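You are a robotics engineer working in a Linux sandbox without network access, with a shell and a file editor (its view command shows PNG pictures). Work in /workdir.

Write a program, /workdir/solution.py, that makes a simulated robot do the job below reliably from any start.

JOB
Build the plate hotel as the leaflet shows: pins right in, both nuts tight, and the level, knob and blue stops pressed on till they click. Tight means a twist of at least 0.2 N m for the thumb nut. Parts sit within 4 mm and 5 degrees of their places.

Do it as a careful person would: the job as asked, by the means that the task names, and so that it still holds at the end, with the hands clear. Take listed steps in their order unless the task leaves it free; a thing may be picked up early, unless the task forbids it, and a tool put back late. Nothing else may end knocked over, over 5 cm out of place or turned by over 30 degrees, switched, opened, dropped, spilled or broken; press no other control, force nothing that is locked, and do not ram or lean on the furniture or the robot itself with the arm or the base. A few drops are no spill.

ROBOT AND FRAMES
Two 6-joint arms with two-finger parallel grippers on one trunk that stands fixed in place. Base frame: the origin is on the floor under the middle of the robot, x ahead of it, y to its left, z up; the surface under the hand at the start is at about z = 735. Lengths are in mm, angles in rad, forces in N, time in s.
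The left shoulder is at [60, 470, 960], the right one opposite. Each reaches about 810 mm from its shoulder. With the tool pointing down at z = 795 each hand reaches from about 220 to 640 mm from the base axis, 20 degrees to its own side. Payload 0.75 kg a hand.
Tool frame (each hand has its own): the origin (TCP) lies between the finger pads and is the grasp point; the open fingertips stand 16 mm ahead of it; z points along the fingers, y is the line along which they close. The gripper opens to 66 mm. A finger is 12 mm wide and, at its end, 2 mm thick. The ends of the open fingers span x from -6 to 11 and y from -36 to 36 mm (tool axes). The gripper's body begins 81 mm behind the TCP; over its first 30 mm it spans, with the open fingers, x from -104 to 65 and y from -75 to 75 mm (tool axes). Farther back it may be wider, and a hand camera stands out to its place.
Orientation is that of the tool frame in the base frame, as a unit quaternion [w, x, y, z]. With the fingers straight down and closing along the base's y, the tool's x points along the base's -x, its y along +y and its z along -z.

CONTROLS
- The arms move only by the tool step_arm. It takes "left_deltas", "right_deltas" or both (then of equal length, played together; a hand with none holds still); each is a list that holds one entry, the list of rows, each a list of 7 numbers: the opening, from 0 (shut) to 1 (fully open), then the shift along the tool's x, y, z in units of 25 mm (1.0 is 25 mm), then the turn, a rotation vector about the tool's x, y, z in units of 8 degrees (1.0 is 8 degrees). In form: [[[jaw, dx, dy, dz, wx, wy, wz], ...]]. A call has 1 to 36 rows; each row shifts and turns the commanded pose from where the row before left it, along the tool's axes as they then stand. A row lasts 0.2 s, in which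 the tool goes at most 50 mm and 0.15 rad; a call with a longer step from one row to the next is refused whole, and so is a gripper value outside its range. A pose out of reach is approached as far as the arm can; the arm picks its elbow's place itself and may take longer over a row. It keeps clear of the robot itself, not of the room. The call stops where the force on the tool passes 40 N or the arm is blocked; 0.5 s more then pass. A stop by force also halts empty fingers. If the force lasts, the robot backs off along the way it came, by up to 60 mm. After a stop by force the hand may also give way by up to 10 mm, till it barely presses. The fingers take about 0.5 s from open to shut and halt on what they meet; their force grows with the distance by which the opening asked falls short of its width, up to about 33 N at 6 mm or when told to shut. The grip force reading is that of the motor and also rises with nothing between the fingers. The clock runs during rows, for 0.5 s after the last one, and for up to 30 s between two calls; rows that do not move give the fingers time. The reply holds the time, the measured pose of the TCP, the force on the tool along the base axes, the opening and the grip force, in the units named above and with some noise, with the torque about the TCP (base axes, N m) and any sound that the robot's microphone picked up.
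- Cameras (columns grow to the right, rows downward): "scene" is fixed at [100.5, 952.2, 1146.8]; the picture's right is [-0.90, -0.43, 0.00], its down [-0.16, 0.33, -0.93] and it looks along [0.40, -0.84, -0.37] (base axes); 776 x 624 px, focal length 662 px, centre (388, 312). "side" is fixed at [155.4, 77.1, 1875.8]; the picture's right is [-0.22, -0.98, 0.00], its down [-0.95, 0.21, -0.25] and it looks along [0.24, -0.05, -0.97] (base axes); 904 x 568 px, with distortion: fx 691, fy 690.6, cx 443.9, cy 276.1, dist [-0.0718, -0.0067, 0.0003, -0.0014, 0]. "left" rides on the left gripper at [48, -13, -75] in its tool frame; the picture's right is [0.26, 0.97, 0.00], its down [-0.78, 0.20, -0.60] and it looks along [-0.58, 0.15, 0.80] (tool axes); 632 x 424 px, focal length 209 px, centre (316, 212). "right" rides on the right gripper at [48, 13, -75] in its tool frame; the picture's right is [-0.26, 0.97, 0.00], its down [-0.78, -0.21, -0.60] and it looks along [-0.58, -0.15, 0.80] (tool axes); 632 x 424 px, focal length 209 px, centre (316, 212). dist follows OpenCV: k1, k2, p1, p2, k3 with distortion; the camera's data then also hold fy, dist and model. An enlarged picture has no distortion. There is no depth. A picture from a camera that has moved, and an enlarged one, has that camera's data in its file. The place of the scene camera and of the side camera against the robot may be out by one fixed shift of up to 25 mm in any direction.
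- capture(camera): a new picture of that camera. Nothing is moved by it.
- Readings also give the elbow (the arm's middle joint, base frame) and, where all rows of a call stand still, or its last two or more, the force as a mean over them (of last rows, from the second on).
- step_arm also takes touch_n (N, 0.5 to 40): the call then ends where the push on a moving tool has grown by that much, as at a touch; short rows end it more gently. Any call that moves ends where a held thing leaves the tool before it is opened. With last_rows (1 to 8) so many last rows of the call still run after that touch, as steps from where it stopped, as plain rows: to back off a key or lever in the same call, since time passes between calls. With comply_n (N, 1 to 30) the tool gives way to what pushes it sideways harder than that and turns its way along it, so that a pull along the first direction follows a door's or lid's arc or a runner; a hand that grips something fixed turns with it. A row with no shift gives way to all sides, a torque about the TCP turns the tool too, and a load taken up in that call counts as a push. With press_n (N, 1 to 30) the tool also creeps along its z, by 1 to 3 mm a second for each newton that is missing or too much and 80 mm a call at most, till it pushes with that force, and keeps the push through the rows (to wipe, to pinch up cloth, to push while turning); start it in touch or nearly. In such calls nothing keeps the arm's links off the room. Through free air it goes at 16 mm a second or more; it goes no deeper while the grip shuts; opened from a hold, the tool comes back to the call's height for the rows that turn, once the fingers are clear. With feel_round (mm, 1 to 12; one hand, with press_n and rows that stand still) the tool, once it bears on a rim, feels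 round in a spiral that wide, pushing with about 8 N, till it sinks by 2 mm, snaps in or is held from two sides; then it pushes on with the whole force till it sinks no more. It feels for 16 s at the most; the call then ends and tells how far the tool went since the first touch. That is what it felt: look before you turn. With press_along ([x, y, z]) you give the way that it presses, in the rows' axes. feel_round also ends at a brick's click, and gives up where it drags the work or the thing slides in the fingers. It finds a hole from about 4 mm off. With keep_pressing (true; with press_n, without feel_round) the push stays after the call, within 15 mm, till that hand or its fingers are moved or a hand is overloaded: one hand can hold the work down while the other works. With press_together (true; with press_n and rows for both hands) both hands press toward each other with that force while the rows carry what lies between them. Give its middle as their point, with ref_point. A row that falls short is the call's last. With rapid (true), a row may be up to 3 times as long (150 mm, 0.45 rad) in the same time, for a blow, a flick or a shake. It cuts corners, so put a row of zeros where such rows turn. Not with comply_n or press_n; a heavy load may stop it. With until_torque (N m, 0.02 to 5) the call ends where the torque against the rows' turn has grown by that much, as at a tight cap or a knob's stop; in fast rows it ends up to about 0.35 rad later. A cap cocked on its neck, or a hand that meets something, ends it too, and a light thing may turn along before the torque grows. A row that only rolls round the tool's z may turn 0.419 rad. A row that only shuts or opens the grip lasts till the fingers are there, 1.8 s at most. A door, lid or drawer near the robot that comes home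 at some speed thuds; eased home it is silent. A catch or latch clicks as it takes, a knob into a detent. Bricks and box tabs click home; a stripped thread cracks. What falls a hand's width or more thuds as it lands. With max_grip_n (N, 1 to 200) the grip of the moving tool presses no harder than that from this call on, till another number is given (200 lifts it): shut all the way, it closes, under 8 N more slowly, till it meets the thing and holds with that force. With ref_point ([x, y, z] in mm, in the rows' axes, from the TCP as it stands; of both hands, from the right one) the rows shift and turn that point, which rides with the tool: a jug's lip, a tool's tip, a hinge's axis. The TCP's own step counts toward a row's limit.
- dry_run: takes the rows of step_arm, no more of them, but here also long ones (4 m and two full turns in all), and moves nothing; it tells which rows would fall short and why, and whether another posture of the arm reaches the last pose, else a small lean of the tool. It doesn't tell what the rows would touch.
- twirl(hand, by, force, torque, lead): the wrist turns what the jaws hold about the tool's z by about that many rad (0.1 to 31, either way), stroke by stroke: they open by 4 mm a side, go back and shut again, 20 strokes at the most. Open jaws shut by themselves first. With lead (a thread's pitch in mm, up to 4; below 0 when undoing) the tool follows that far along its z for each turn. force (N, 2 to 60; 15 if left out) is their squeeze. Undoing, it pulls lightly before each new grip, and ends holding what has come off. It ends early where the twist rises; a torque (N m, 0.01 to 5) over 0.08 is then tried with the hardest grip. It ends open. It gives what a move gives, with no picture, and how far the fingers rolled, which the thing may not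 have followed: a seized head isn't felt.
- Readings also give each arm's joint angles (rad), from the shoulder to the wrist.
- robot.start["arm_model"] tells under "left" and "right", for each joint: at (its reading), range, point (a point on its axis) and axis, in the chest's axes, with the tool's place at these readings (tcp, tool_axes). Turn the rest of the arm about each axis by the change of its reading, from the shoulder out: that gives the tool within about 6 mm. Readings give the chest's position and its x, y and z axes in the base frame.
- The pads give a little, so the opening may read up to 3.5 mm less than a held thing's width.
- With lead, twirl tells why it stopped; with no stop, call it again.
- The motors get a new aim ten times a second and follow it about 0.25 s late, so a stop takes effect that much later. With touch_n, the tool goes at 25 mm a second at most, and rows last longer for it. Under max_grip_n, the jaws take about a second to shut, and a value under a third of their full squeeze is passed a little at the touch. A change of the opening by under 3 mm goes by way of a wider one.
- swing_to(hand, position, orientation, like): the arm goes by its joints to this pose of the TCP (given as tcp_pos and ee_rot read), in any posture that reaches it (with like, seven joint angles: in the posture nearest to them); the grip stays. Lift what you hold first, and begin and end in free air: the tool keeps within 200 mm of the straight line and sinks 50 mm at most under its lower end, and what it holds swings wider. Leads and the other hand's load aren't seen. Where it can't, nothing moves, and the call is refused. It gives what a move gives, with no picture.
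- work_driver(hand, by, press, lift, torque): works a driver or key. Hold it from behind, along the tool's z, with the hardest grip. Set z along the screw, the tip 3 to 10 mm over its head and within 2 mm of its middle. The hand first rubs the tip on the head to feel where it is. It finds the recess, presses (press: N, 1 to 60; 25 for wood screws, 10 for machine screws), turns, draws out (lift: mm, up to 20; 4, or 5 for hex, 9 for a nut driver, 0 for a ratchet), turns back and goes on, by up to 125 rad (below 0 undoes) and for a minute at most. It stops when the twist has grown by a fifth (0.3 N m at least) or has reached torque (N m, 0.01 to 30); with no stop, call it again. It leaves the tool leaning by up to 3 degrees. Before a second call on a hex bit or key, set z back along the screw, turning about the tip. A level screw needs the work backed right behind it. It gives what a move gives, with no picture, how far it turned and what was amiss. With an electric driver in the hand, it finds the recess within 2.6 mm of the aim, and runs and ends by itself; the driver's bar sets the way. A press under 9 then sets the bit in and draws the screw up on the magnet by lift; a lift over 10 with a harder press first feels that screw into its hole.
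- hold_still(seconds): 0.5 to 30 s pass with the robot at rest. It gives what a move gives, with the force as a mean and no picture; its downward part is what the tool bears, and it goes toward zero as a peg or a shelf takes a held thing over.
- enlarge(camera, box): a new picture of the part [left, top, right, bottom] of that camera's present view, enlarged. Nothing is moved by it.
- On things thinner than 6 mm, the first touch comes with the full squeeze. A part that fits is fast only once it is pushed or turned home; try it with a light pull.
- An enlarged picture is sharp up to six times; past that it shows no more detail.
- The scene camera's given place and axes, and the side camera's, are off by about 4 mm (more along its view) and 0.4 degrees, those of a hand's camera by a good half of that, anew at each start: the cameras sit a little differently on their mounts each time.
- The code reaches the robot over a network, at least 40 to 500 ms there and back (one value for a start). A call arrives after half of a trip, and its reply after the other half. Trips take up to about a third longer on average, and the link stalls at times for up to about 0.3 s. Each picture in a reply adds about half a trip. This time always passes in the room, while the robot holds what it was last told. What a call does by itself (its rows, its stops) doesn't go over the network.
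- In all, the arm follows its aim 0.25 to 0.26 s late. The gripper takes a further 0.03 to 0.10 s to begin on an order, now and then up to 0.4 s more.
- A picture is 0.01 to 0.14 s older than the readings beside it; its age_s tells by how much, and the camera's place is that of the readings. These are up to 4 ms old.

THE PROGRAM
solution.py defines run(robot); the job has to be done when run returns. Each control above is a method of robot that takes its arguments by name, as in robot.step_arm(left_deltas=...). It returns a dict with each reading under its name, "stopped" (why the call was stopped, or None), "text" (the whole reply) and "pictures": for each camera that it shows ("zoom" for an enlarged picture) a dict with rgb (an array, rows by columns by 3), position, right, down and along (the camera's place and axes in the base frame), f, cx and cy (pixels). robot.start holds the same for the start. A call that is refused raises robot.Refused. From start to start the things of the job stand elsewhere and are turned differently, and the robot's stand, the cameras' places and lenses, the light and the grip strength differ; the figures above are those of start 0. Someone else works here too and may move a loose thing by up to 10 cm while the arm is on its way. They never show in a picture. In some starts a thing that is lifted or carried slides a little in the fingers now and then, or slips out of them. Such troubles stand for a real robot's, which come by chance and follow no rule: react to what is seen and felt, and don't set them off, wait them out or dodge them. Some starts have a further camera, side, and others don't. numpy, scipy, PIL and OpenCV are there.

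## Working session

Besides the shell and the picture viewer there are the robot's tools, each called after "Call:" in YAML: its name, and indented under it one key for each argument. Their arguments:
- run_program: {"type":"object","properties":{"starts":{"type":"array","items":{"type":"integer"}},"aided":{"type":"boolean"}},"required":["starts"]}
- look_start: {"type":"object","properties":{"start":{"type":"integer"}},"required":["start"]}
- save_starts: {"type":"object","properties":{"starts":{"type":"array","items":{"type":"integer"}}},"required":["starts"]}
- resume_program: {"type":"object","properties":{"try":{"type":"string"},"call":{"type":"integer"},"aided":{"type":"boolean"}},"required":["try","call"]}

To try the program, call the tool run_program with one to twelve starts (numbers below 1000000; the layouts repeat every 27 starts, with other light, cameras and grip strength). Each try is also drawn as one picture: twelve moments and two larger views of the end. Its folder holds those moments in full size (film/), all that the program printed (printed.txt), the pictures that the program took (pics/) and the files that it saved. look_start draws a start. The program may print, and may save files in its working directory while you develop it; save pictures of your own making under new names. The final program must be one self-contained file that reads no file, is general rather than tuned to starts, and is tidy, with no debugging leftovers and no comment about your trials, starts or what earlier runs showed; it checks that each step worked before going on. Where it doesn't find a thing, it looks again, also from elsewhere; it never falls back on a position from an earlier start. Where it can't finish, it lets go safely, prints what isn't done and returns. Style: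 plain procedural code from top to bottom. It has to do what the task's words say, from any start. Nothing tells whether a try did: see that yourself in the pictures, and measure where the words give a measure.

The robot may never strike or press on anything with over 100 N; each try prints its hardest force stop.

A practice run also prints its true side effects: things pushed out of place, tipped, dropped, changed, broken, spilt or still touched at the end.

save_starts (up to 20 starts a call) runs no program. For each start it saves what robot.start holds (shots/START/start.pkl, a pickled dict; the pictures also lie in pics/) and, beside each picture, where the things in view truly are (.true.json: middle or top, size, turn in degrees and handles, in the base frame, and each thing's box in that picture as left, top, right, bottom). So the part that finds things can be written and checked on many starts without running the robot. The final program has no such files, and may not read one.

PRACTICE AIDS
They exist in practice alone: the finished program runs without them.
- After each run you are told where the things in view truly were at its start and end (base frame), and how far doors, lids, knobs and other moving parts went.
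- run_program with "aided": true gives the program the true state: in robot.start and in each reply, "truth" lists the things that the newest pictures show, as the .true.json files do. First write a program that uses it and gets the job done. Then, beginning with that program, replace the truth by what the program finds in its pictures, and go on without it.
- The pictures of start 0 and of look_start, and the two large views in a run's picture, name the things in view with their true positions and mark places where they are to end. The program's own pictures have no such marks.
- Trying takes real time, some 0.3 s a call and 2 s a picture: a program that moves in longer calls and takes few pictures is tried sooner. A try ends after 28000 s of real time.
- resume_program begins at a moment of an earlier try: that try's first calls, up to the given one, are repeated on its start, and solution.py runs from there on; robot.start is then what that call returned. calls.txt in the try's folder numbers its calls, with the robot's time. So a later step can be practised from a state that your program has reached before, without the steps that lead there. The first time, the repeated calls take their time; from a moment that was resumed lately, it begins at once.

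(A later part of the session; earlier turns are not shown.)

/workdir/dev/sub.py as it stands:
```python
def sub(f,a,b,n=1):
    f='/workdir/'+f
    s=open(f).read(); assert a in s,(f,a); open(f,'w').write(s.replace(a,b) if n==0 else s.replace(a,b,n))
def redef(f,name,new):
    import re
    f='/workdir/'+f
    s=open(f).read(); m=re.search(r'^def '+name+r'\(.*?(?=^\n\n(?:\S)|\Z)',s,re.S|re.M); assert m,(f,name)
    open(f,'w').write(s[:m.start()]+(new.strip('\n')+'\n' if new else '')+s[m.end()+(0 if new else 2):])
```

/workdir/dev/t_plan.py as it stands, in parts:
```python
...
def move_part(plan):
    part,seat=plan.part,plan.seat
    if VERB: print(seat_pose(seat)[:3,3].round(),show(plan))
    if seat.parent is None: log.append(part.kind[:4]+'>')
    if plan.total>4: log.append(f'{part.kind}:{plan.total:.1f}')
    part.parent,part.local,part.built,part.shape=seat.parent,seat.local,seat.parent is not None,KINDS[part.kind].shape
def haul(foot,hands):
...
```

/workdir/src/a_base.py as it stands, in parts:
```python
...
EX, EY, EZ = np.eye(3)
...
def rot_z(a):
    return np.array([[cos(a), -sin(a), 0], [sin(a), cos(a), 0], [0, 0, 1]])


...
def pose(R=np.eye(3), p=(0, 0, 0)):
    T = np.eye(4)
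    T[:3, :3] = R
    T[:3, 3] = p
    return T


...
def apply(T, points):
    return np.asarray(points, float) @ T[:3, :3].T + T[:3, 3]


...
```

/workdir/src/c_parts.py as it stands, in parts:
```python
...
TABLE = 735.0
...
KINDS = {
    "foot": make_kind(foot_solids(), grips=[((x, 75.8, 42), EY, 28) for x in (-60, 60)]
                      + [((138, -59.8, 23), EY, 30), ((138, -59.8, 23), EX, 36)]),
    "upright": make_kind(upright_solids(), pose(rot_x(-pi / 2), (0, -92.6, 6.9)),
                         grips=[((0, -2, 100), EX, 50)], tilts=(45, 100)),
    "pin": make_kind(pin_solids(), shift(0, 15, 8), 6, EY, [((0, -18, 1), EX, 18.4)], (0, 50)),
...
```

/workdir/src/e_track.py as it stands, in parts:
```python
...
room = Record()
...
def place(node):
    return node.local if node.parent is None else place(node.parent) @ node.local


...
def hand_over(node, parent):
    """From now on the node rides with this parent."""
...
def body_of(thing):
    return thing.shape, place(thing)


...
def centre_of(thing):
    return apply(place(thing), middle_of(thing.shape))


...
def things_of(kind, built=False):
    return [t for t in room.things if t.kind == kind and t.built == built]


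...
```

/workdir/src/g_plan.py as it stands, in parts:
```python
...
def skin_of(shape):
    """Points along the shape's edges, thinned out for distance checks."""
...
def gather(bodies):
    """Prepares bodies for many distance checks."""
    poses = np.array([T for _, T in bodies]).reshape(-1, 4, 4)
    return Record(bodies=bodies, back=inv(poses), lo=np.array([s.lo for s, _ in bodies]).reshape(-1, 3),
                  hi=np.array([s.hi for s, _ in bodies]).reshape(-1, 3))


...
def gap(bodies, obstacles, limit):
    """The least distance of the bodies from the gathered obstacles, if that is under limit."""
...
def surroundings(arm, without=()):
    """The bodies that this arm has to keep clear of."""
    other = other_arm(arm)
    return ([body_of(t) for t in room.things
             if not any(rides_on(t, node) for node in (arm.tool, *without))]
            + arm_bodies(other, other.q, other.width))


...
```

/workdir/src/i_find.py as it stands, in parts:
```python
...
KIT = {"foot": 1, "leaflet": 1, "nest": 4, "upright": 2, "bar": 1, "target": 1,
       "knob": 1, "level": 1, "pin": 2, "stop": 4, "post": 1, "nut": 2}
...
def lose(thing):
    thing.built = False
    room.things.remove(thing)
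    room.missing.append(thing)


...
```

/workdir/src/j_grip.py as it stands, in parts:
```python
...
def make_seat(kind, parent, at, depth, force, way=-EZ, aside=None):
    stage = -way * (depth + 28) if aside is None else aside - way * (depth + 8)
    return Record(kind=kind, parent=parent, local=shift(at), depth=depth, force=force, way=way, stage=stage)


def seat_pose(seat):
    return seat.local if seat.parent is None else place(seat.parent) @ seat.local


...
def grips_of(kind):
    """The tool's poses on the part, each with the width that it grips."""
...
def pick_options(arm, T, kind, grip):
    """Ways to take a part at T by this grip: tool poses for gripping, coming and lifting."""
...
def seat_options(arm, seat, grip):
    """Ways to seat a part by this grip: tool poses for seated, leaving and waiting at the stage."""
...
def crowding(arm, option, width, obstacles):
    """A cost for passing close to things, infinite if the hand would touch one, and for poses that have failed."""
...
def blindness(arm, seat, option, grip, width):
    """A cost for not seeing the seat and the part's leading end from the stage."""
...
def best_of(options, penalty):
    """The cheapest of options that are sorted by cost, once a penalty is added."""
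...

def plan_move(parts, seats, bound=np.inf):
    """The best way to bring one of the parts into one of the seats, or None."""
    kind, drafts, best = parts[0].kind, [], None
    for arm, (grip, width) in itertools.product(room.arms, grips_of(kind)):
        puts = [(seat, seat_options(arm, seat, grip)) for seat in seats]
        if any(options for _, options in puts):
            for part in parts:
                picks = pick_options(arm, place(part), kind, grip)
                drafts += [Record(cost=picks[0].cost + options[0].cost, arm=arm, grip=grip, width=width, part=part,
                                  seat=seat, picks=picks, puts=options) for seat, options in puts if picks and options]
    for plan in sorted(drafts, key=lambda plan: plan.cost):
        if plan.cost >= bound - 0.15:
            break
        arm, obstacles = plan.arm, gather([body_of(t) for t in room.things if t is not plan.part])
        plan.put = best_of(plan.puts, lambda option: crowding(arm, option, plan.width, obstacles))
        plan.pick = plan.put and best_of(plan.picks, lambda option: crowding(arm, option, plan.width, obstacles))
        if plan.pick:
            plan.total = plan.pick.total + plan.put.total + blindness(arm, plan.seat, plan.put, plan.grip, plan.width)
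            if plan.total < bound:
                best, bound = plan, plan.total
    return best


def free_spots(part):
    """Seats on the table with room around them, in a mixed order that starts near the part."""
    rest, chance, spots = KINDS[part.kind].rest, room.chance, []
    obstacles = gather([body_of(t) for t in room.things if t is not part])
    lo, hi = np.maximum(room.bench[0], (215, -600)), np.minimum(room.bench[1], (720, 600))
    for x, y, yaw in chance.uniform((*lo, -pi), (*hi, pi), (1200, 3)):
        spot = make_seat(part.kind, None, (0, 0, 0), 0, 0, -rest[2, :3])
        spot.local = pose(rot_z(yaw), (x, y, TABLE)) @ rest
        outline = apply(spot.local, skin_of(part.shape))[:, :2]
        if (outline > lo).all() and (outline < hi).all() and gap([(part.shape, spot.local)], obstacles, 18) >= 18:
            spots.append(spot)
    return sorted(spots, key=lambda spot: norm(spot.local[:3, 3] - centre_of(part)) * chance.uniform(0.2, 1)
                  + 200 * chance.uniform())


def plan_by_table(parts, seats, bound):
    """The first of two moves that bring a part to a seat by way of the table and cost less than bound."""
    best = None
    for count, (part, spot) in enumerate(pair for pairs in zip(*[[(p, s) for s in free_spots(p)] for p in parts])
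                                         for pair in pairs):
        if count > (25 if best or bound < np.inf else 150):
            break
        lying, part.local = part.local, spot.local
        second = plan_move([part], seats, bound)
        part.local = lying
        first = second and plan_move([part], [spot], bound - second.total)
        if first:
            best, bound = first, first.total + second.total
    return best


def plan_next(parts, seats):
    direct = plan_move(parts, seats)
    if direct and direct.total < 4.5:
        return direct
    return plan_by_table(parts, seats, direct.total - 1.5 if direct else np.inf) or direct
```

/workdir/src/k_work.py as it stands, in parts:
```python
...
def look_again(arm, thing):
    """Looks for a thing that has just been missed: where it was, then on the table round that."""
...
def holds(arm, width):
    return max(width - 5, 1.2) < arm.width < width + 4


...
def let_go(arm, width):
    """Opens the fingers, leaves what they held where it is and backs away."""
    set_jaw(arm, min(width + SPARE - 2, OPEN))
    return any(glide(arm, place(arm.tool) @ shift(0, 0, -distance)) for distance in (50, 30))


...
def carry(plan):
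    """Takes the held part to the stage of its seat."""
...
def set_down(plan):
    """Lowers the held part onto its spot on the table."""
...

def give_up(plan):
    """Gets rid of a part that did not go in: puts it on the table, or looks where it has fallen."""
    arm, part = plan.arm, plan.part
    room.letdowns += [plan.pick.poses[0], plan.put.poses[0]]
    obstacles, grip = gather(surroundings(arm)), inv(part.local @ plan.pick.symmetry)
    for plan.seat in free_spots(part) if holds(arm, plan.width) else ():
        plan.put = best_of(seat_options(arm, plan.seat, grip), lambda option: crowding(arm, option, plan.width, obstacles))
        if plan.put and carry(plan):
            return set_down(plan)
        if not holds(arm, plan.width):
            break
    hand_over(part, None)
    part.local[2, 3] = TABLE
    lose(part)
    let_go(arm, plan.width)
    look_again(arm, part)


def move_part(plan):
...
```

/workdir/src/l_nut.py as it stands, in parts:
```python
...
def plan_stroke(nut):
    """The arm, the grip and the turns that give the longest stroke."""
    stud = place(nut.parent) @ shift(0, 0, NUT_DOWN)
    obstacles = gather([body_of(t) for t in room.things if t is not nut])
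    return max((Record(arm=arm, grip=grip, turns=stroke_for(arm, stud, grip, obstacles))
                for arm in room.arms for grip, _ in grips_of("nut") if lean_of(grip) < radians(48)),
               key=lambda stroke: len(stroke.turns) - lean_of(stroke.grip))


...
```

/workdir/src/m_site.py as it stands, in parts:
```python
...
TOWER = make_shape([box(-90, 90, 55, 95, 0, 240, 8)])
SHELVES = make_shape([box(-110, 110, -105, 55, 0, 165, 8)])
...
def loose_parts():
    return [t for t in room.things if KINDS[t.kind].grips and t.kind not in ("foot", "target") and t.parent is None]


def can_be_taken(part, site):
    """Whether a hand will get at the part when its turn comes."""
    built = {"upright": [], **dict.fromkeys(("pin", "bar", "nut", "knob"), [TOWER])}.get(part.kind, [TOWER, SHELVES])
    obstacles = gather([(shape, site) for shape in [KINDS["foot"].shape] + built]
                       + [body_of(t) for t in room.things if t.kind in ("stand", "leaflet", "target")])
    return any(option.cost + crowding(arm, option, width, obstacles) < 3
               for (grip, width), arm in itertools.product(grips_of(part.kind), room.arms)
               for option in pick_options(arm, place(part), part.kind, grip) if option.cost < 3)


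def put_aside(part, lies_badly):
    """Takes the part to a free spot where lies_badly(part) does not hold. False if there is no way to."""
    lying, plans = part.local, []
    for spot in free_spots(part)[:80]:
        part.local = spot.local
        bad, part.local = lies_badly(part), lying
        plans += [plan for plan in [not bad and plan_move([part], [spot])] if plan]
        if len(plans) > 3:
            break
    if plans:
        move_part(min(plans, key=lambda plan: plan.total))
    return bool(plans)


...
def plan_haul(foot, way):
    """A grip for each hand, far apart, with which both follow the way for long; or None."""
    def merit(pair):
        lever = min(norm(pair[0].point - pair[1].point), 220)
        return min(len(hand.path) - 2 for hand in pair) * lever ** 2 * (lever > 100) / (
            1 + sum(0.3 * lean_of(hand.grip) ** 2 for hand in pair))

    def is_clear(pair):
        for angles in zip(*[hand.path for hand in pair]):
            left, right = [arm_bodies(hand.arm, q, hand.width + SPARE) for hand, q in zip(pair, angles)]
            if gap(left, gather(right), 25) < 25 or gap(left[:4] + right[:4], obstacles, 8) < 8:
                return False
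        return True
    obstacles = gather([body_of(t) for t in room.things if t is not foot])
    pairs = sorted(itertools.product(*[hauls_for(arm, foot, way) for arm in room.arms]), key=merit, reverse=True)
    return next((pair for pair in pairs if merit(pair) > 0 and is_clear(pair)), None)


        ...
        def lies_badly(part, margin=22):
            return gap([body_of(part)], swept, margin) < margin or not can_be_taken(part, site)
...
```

View /workdir/v/p0.png

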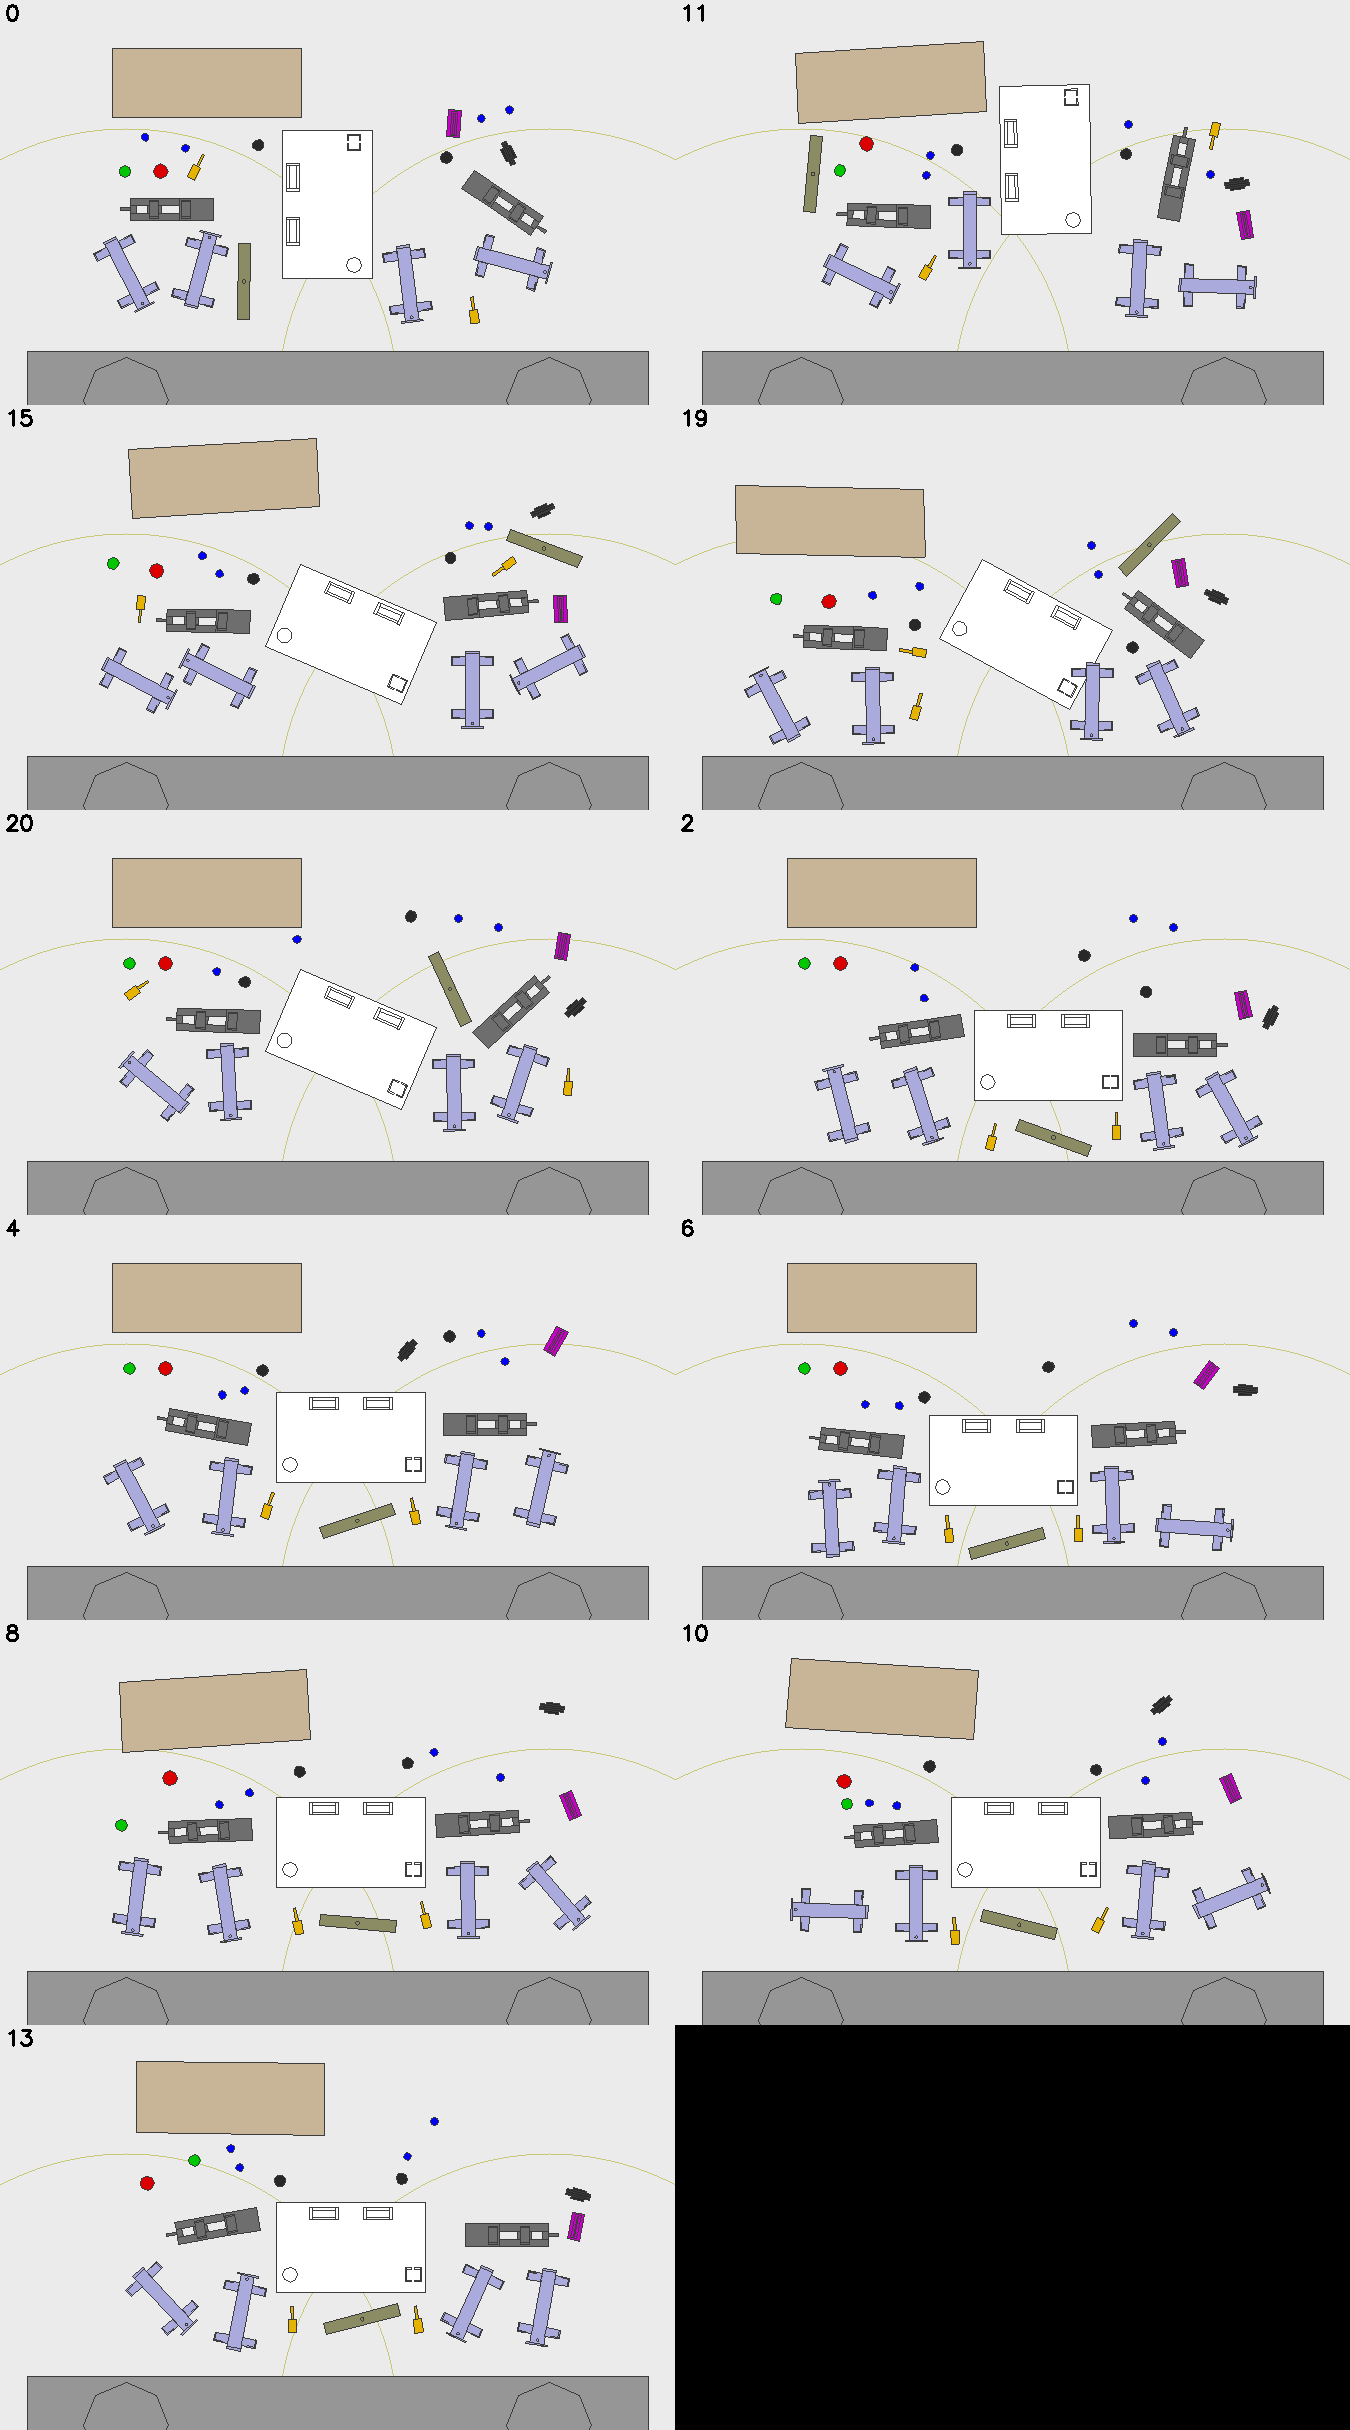

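```bash
cd /workdir; cat > /tmp/e.py <<'EOF'
exec(open('/workdir/dev/sub.py').read())
redef('src/j_grip.py','plan_move','''def all_but(parts):
    return gather([body_of(t) for t in room.things if t not in parts])


def bare_plans(kind):
    return [Record(arm=arm, grip=grip, width=width, total=0) for arm in room.arms for grip, width in grips_of(kind)]


def with_pick(plan, part, obstacles, bound=np.inf):
    """The plan with the best way to take the part added, if the two cost less than bound."""
    options = [o for o in pick_options(plan.arm, place(part), part.kind, plan.grip) if plan.total + o.cost < bound]
    pick = best_of(options, lambda option: crowding(plan.arm, option, plan.width, obstacles))
    if pick and plan.total + pick.total < bound:
        return Record(**{**vars(plan), "part": part, "pick": pick, "total": plan.total + pick.total})
    return None


def with_put(plan, seat, obstacles, bound=np.inf):
    """The plan with the best way into the seat added, if the two cost less than bound."""
    options = [o for o in seat_options(plan.arm, seat, plan.grip) if plan.total + o.cost < bound]
    put = best_of(options, lambda option: crowding(plan.arm, option, plan.width, obstacles))
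    total = plan.total + put.total if put else np.inf
    if put and seat.parent is not None:
        far_side = plan.arm.side * (seat_pose(seat) - place(things_of("foot")[0]))[1, 3] > 35
        total += blindness(plan.arm, seat, put, plan.grip, plan.width) + 3.5 * far_side
    return Record(**{**vars(plan), "seat": seat, "put": put, "total": total}) if total < bound else None


def by_cost(plans):
    return sorted(filter(None, plans), key=lambda plan: plan.total)


def complete(halves, add, what, obstacles, bound=np.inf):
    """The cheapest plan under bound that add makes of one of the half plans, or None."""
    best = None
    for half in halves:
        if half.total < bound - 0.15:
            best = add(half, what, obstacles, bound) or best
            bound = best.total if best else bound
    return best
''')
redef('src/j_grip.py','free_spots','''def free_spots(part):
    """Yields seats on the table with room around them, in a mixed order that starts near the part."""
    rest, obstacles = KINDS[part.kind].rest, all_but([part])
    lo, hi = np.maximum(room.bench[0], (205, -620)), np.minimum(room.bench[1], (800, 620))
    draws = room.chance.uniform((*lo, -pi, 0.2, 0), (*hi, pi, 1, 200), (4000, 5))
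    for x, y, yaw, _, _ in draws[np.argsort(norm(draws[:, :2] - centre_of(part)[:2], axis=1) * draws[:, 3] + draws[:, 4])]:
        spot = make_seat(part.kind, None, (0, 0, 0), 0, 0, -rest[2, :3])
        spot.local = pose(rot_z(yaw), (x, y, TABLE)) @ rest
        outline = apply(spot.local, skin_of(part.shape))[:, :2]
        if (outline > lo).all() and (outline < hi).all() and gap([(part.shape, spot.local)], obstacles, 15) >= 15:
            yield spot


def lying_at(part, spot):
    return Record(**{**vars(part), "local": spot.local})
''')
redef('src/j_grip.py','plan_by_table','''def plan_by_table(part, puts, bound):
    """The first of two moves by way of the table that end with one of puts and cost less than bound."""
    obstacles, best = all_but([part]), None
    picks = by_cost(with_pick(plan, part, obstacles) for plan in bare_plans(part.kind))
    for count, spot in enumerate(free_spots(part) if picks else ()):
        if count > (40 if best else 120 if bound < np.inf else 700):
            break
        second = complete(puts, with_pick, lying_at(part, spot), obstacles, bound - picks[0].total)
        first = second and complete(picks, with_put, spot, obstacles, bound - second.total)
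        if first:
            best, bound = first, first.total + second.total
            best.both = bound
    return best
''')
redef('src/j_grip.py','plan_next','''def plan_next(parts, seats):
    """The best way to bring one of the parts into one of the seats, or first to a better spot; or None."""
    obstacles = all_but(parts)
    puts = by_cost(with_put(plan, seat, obstacles) for plan in bare_plans(parts[0].kind) for seat in seats)
    best = next(iter(by_cost(complete(puts, with_pick, part, all_but([part])) for part in parts)), None)
    if puts and parts[0].kind != "target" and not (best and best.total < 4):
        bound = best.total - 1 if best else np.inf
        for part in sorted(parts, key=lambda part: -puts[0].arm.side * centre_of(part)[1], reverse=True):
            first = plan_by_table(part, puts, bound)
            best, bound = (first, first.both - 0.5) if first else (best, bound)
    return best
''')
redef('src/m_site.py','can_be_taken','''def can_be_taken(part, site):
    """Whether a hand will get at the part when its turn comes."""
    built = {"upright": [], **dict.fromkeys(("pin", "bar", "nut", "knob"), [TOWER])}.get(part.kind, [TOWER, SHELVES])
    obstacles = gather([(shape, site) for shape in [KINDS["foot"].shape] + built]
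                       + [body_of(t) for t in room.things if t.kind in ("stand", "leaflet", "target")])
    return any(with_pick(plan, part, obstacles, 2.7) for plan in bare_plans(part.kind))
''')
redef('src/m_site.py','put_aside','''def put_aside(part, lies_badly):
    """Takes the part to a free spot where it does not lie badly. False if there is no way to."""
    obstacles = all_but([part])
    picks = by_cost(with_pick(plan, part, obstacles) for plan in bare_plans(part.kind))
    spots = (spot for spot in free_spots(part) if picks and not lies_badly(lying_at(part, spot)))
    plans = filter(None, (complete(picks, with_put, spot, obstacles) for spot in itertools.islice(spots, 150)))
    plans = by_cost(itertools.islice(plans, 3))
    if plans:
        move_part(plans[0])
    return bool(plans)
''')
sub('src/m_site.py','''    return [t for t in room.things if KINDS[t.kind].grips and t.kind not in ("foot", "target") and t.parent is None]
''','''    """The parts that may be moved about on the table, the largest first."""
    return sorted((t for t in room.things if t.kind in KIT and t.kind not in ("foot", "leaflet", "target")
                   and t.parent is None), key=lambda t: -np.prod(t.shape.hi - t.shape.lo))
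''')
sub('src/m_site.py','''gather([body_of(t) for t in room.things if t is not foot])''','all_but([foot])')
sub('src/l_nut.py','''gather([body_of(t) for t in room.things if t is not nut])''','all_but([nut])')
sub('src/c_parts.py','''((138, -59.8, 23), EX, 36)]),''','''((138, -59.8, 23), EX, 36)]
                      + [((-135.3, -59.8, 20.5), rot_z(k * pi / 4) @ EX, 33.4) for k in range(4)]),''')
redef('src/k_work.py','give_up','''def give_up(plan):
    """Gets rid of a part that did not go in: puts it on the table, or looks where it has fallen."""
    arm, part = plan.arm, plan.part
    if holds(arm, plan.width):
        room.letdowns += [plan.pick.poses[0], plan.put.poses[0]]
        held = Record(**{**vars(plan), "grip": inv(part.local @ plan.pick.symmetry), "total": 0})
        obstacles = gather(surroundings(arm))
        for down in filter(None, (with_put(held, spot, obstacles, 3) for spot in free_spots(part))):
            if carry(down):
                return set_down(down)
            if not holds(arm, plan.width):
                break
    hand_over(part, None)
    part.local[2, 3] = TABLE
    lose(part)
    let_go(arm, plan.width)
    look_again(arm, part)
''')
EOF
python /tmp/e.py; sed -i 's/    part.parent,part.local,part.built,part.shape=seat.parent,seat.local,/    assert part in room.things;part.parent,part.local,part.built,part.shape=seat.parent,seat.local,/' dev/t_plan.py
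cat > dev/allplan.sh <<'EOF'
cd /workdir
export OMP_NUM_THREADS=1
timeout 560 python dev/t_plan.py 0 $1 > /tmp/p1.txt 2>&1 &
timeout 560 python dev/t_plan.py 0 $2 > /tmp/p2.txt 2>&1; wait; cat /tmp/p1.txt /tmp/p2.txt
EOF
bash dev/allplan.sh "0 11 15 19 20" "4 14 16 21 25 28 6 2 3"
```

```text
0 [496.  23.] 0 nest> upri> bar> pin> pin> nut> haul12/239 haul9/273 | pin> pin> 11s
11 [595. -73.] 1 upri> bar> pin> ROOM FAIL | upright:4.5 nest> nest> pin> stop> leve> upright:FAIL@[471. 286.],-2 pin:5.8 nest> nest> pin:FAIL@[272.  32.],-112 post> stop> bar:FAIL@[ 666. -468.],19 nut> stop> stop> nut:FAIL@[ 608. -252.],-131 stop> stop> post> nest:FAIL@[487. 150.],-112 nest:FAIL@[361. 271.],-12 stop> stop> post:FAIL@[ 527. -413.],150 leve> target:FAIL@[ 450. -517.],10 17s
15 [624. -98.] 172 nest> bar> pin> pin> stop> haul12/241 haul12/241 haul9/273 | pin> pin> post> 10s
19 [469.   8.] 172 nest> upri> bar> pin> nut> haul12/241 haul8/273 | pin> pin> bar> 11s
20 [525. -15.] 92 nest> upri> bar> pin> pin> haul12/239 haul12/241 haul12/273 | pin> 9s
4 [455. -30.] -90 | pin> pin> post> 8s
14 [455. -80.] -90 nut> | pin> pin> nest> 9s
16 [405. -80.] -90 | pin> pin> 8s
21 [405.  20.] -90 | pin> pin> stop> 9s
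25 [455. -30.] -90 | pin> pin> nest> nest:FAIL@[ 692. -156.],159 8s
28 [405.  20.] -90 post> | pin> pin> post> 13s
6 [405.  20.] -90 | pin> nest> pin> 9s
2 [405. -80.] -90 nut> | pin> pin> nut> 10s
3 [455. -30.] -90 | pin> pin> 7s
```

```bash
cd /workdir; ls; wc -l src/*.py; ls dev runs | head -100
```

```text
data
dev
pics
runs
shots
solution.py
src
start0
v
   88 src/a_base.py
  133 src/b_shape.py
  120 src/c_parts.py
  157 src/d_fit.py
  114 src/e_track.py
  182 src/f_arm.py
  152 src/g_plan.py
  125 src/h_look.py
  211 src/i_find.py
  207 src/j_grip.py
  308 src/k_work.py
   76 src/l_nut.py
  132 src/m_site.py
   82 src/z_run.py
 2087 total
dev:
allplan.sh
build.py
dims.py
dims2.py
draw.py
err3.pkl
errfit.py
extra.py
geo1.py
geo2.py
geo3.py
harness.py
kin0.py
lag.py
lg.sh
load.py
mk.sh
models0.py
mont.py
obs_hand.pkl
ortho.py
ov.py
plan_pic.py
plot.py
replay.py
sub.py
t_col.py
t_find.py
t_plan.py
top.py
x_survey.py

runs:
001_start0
004_start3
005_start2
005_start3
006_start3
006_start4
006_start5
006_start6
007_start3
008_start3
009_start3
010_start3
011_start3
012_start20
012_start3
012_start7
013_start11
013_start15
013_start19
013_start23
013_start3
013_start8
014_start3
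015_start3
016_start3
017_start3
017_start4
017_start5
018_start3
019_start3
020_start3
021_start3
022_start3
023_start3
024_start3
025_start3
026_start3
027_start3
028_start5
028_start7
029_start10
029_start12
029_start13
029_start14
029_start16
029_start17
029_start18
029_start9
```

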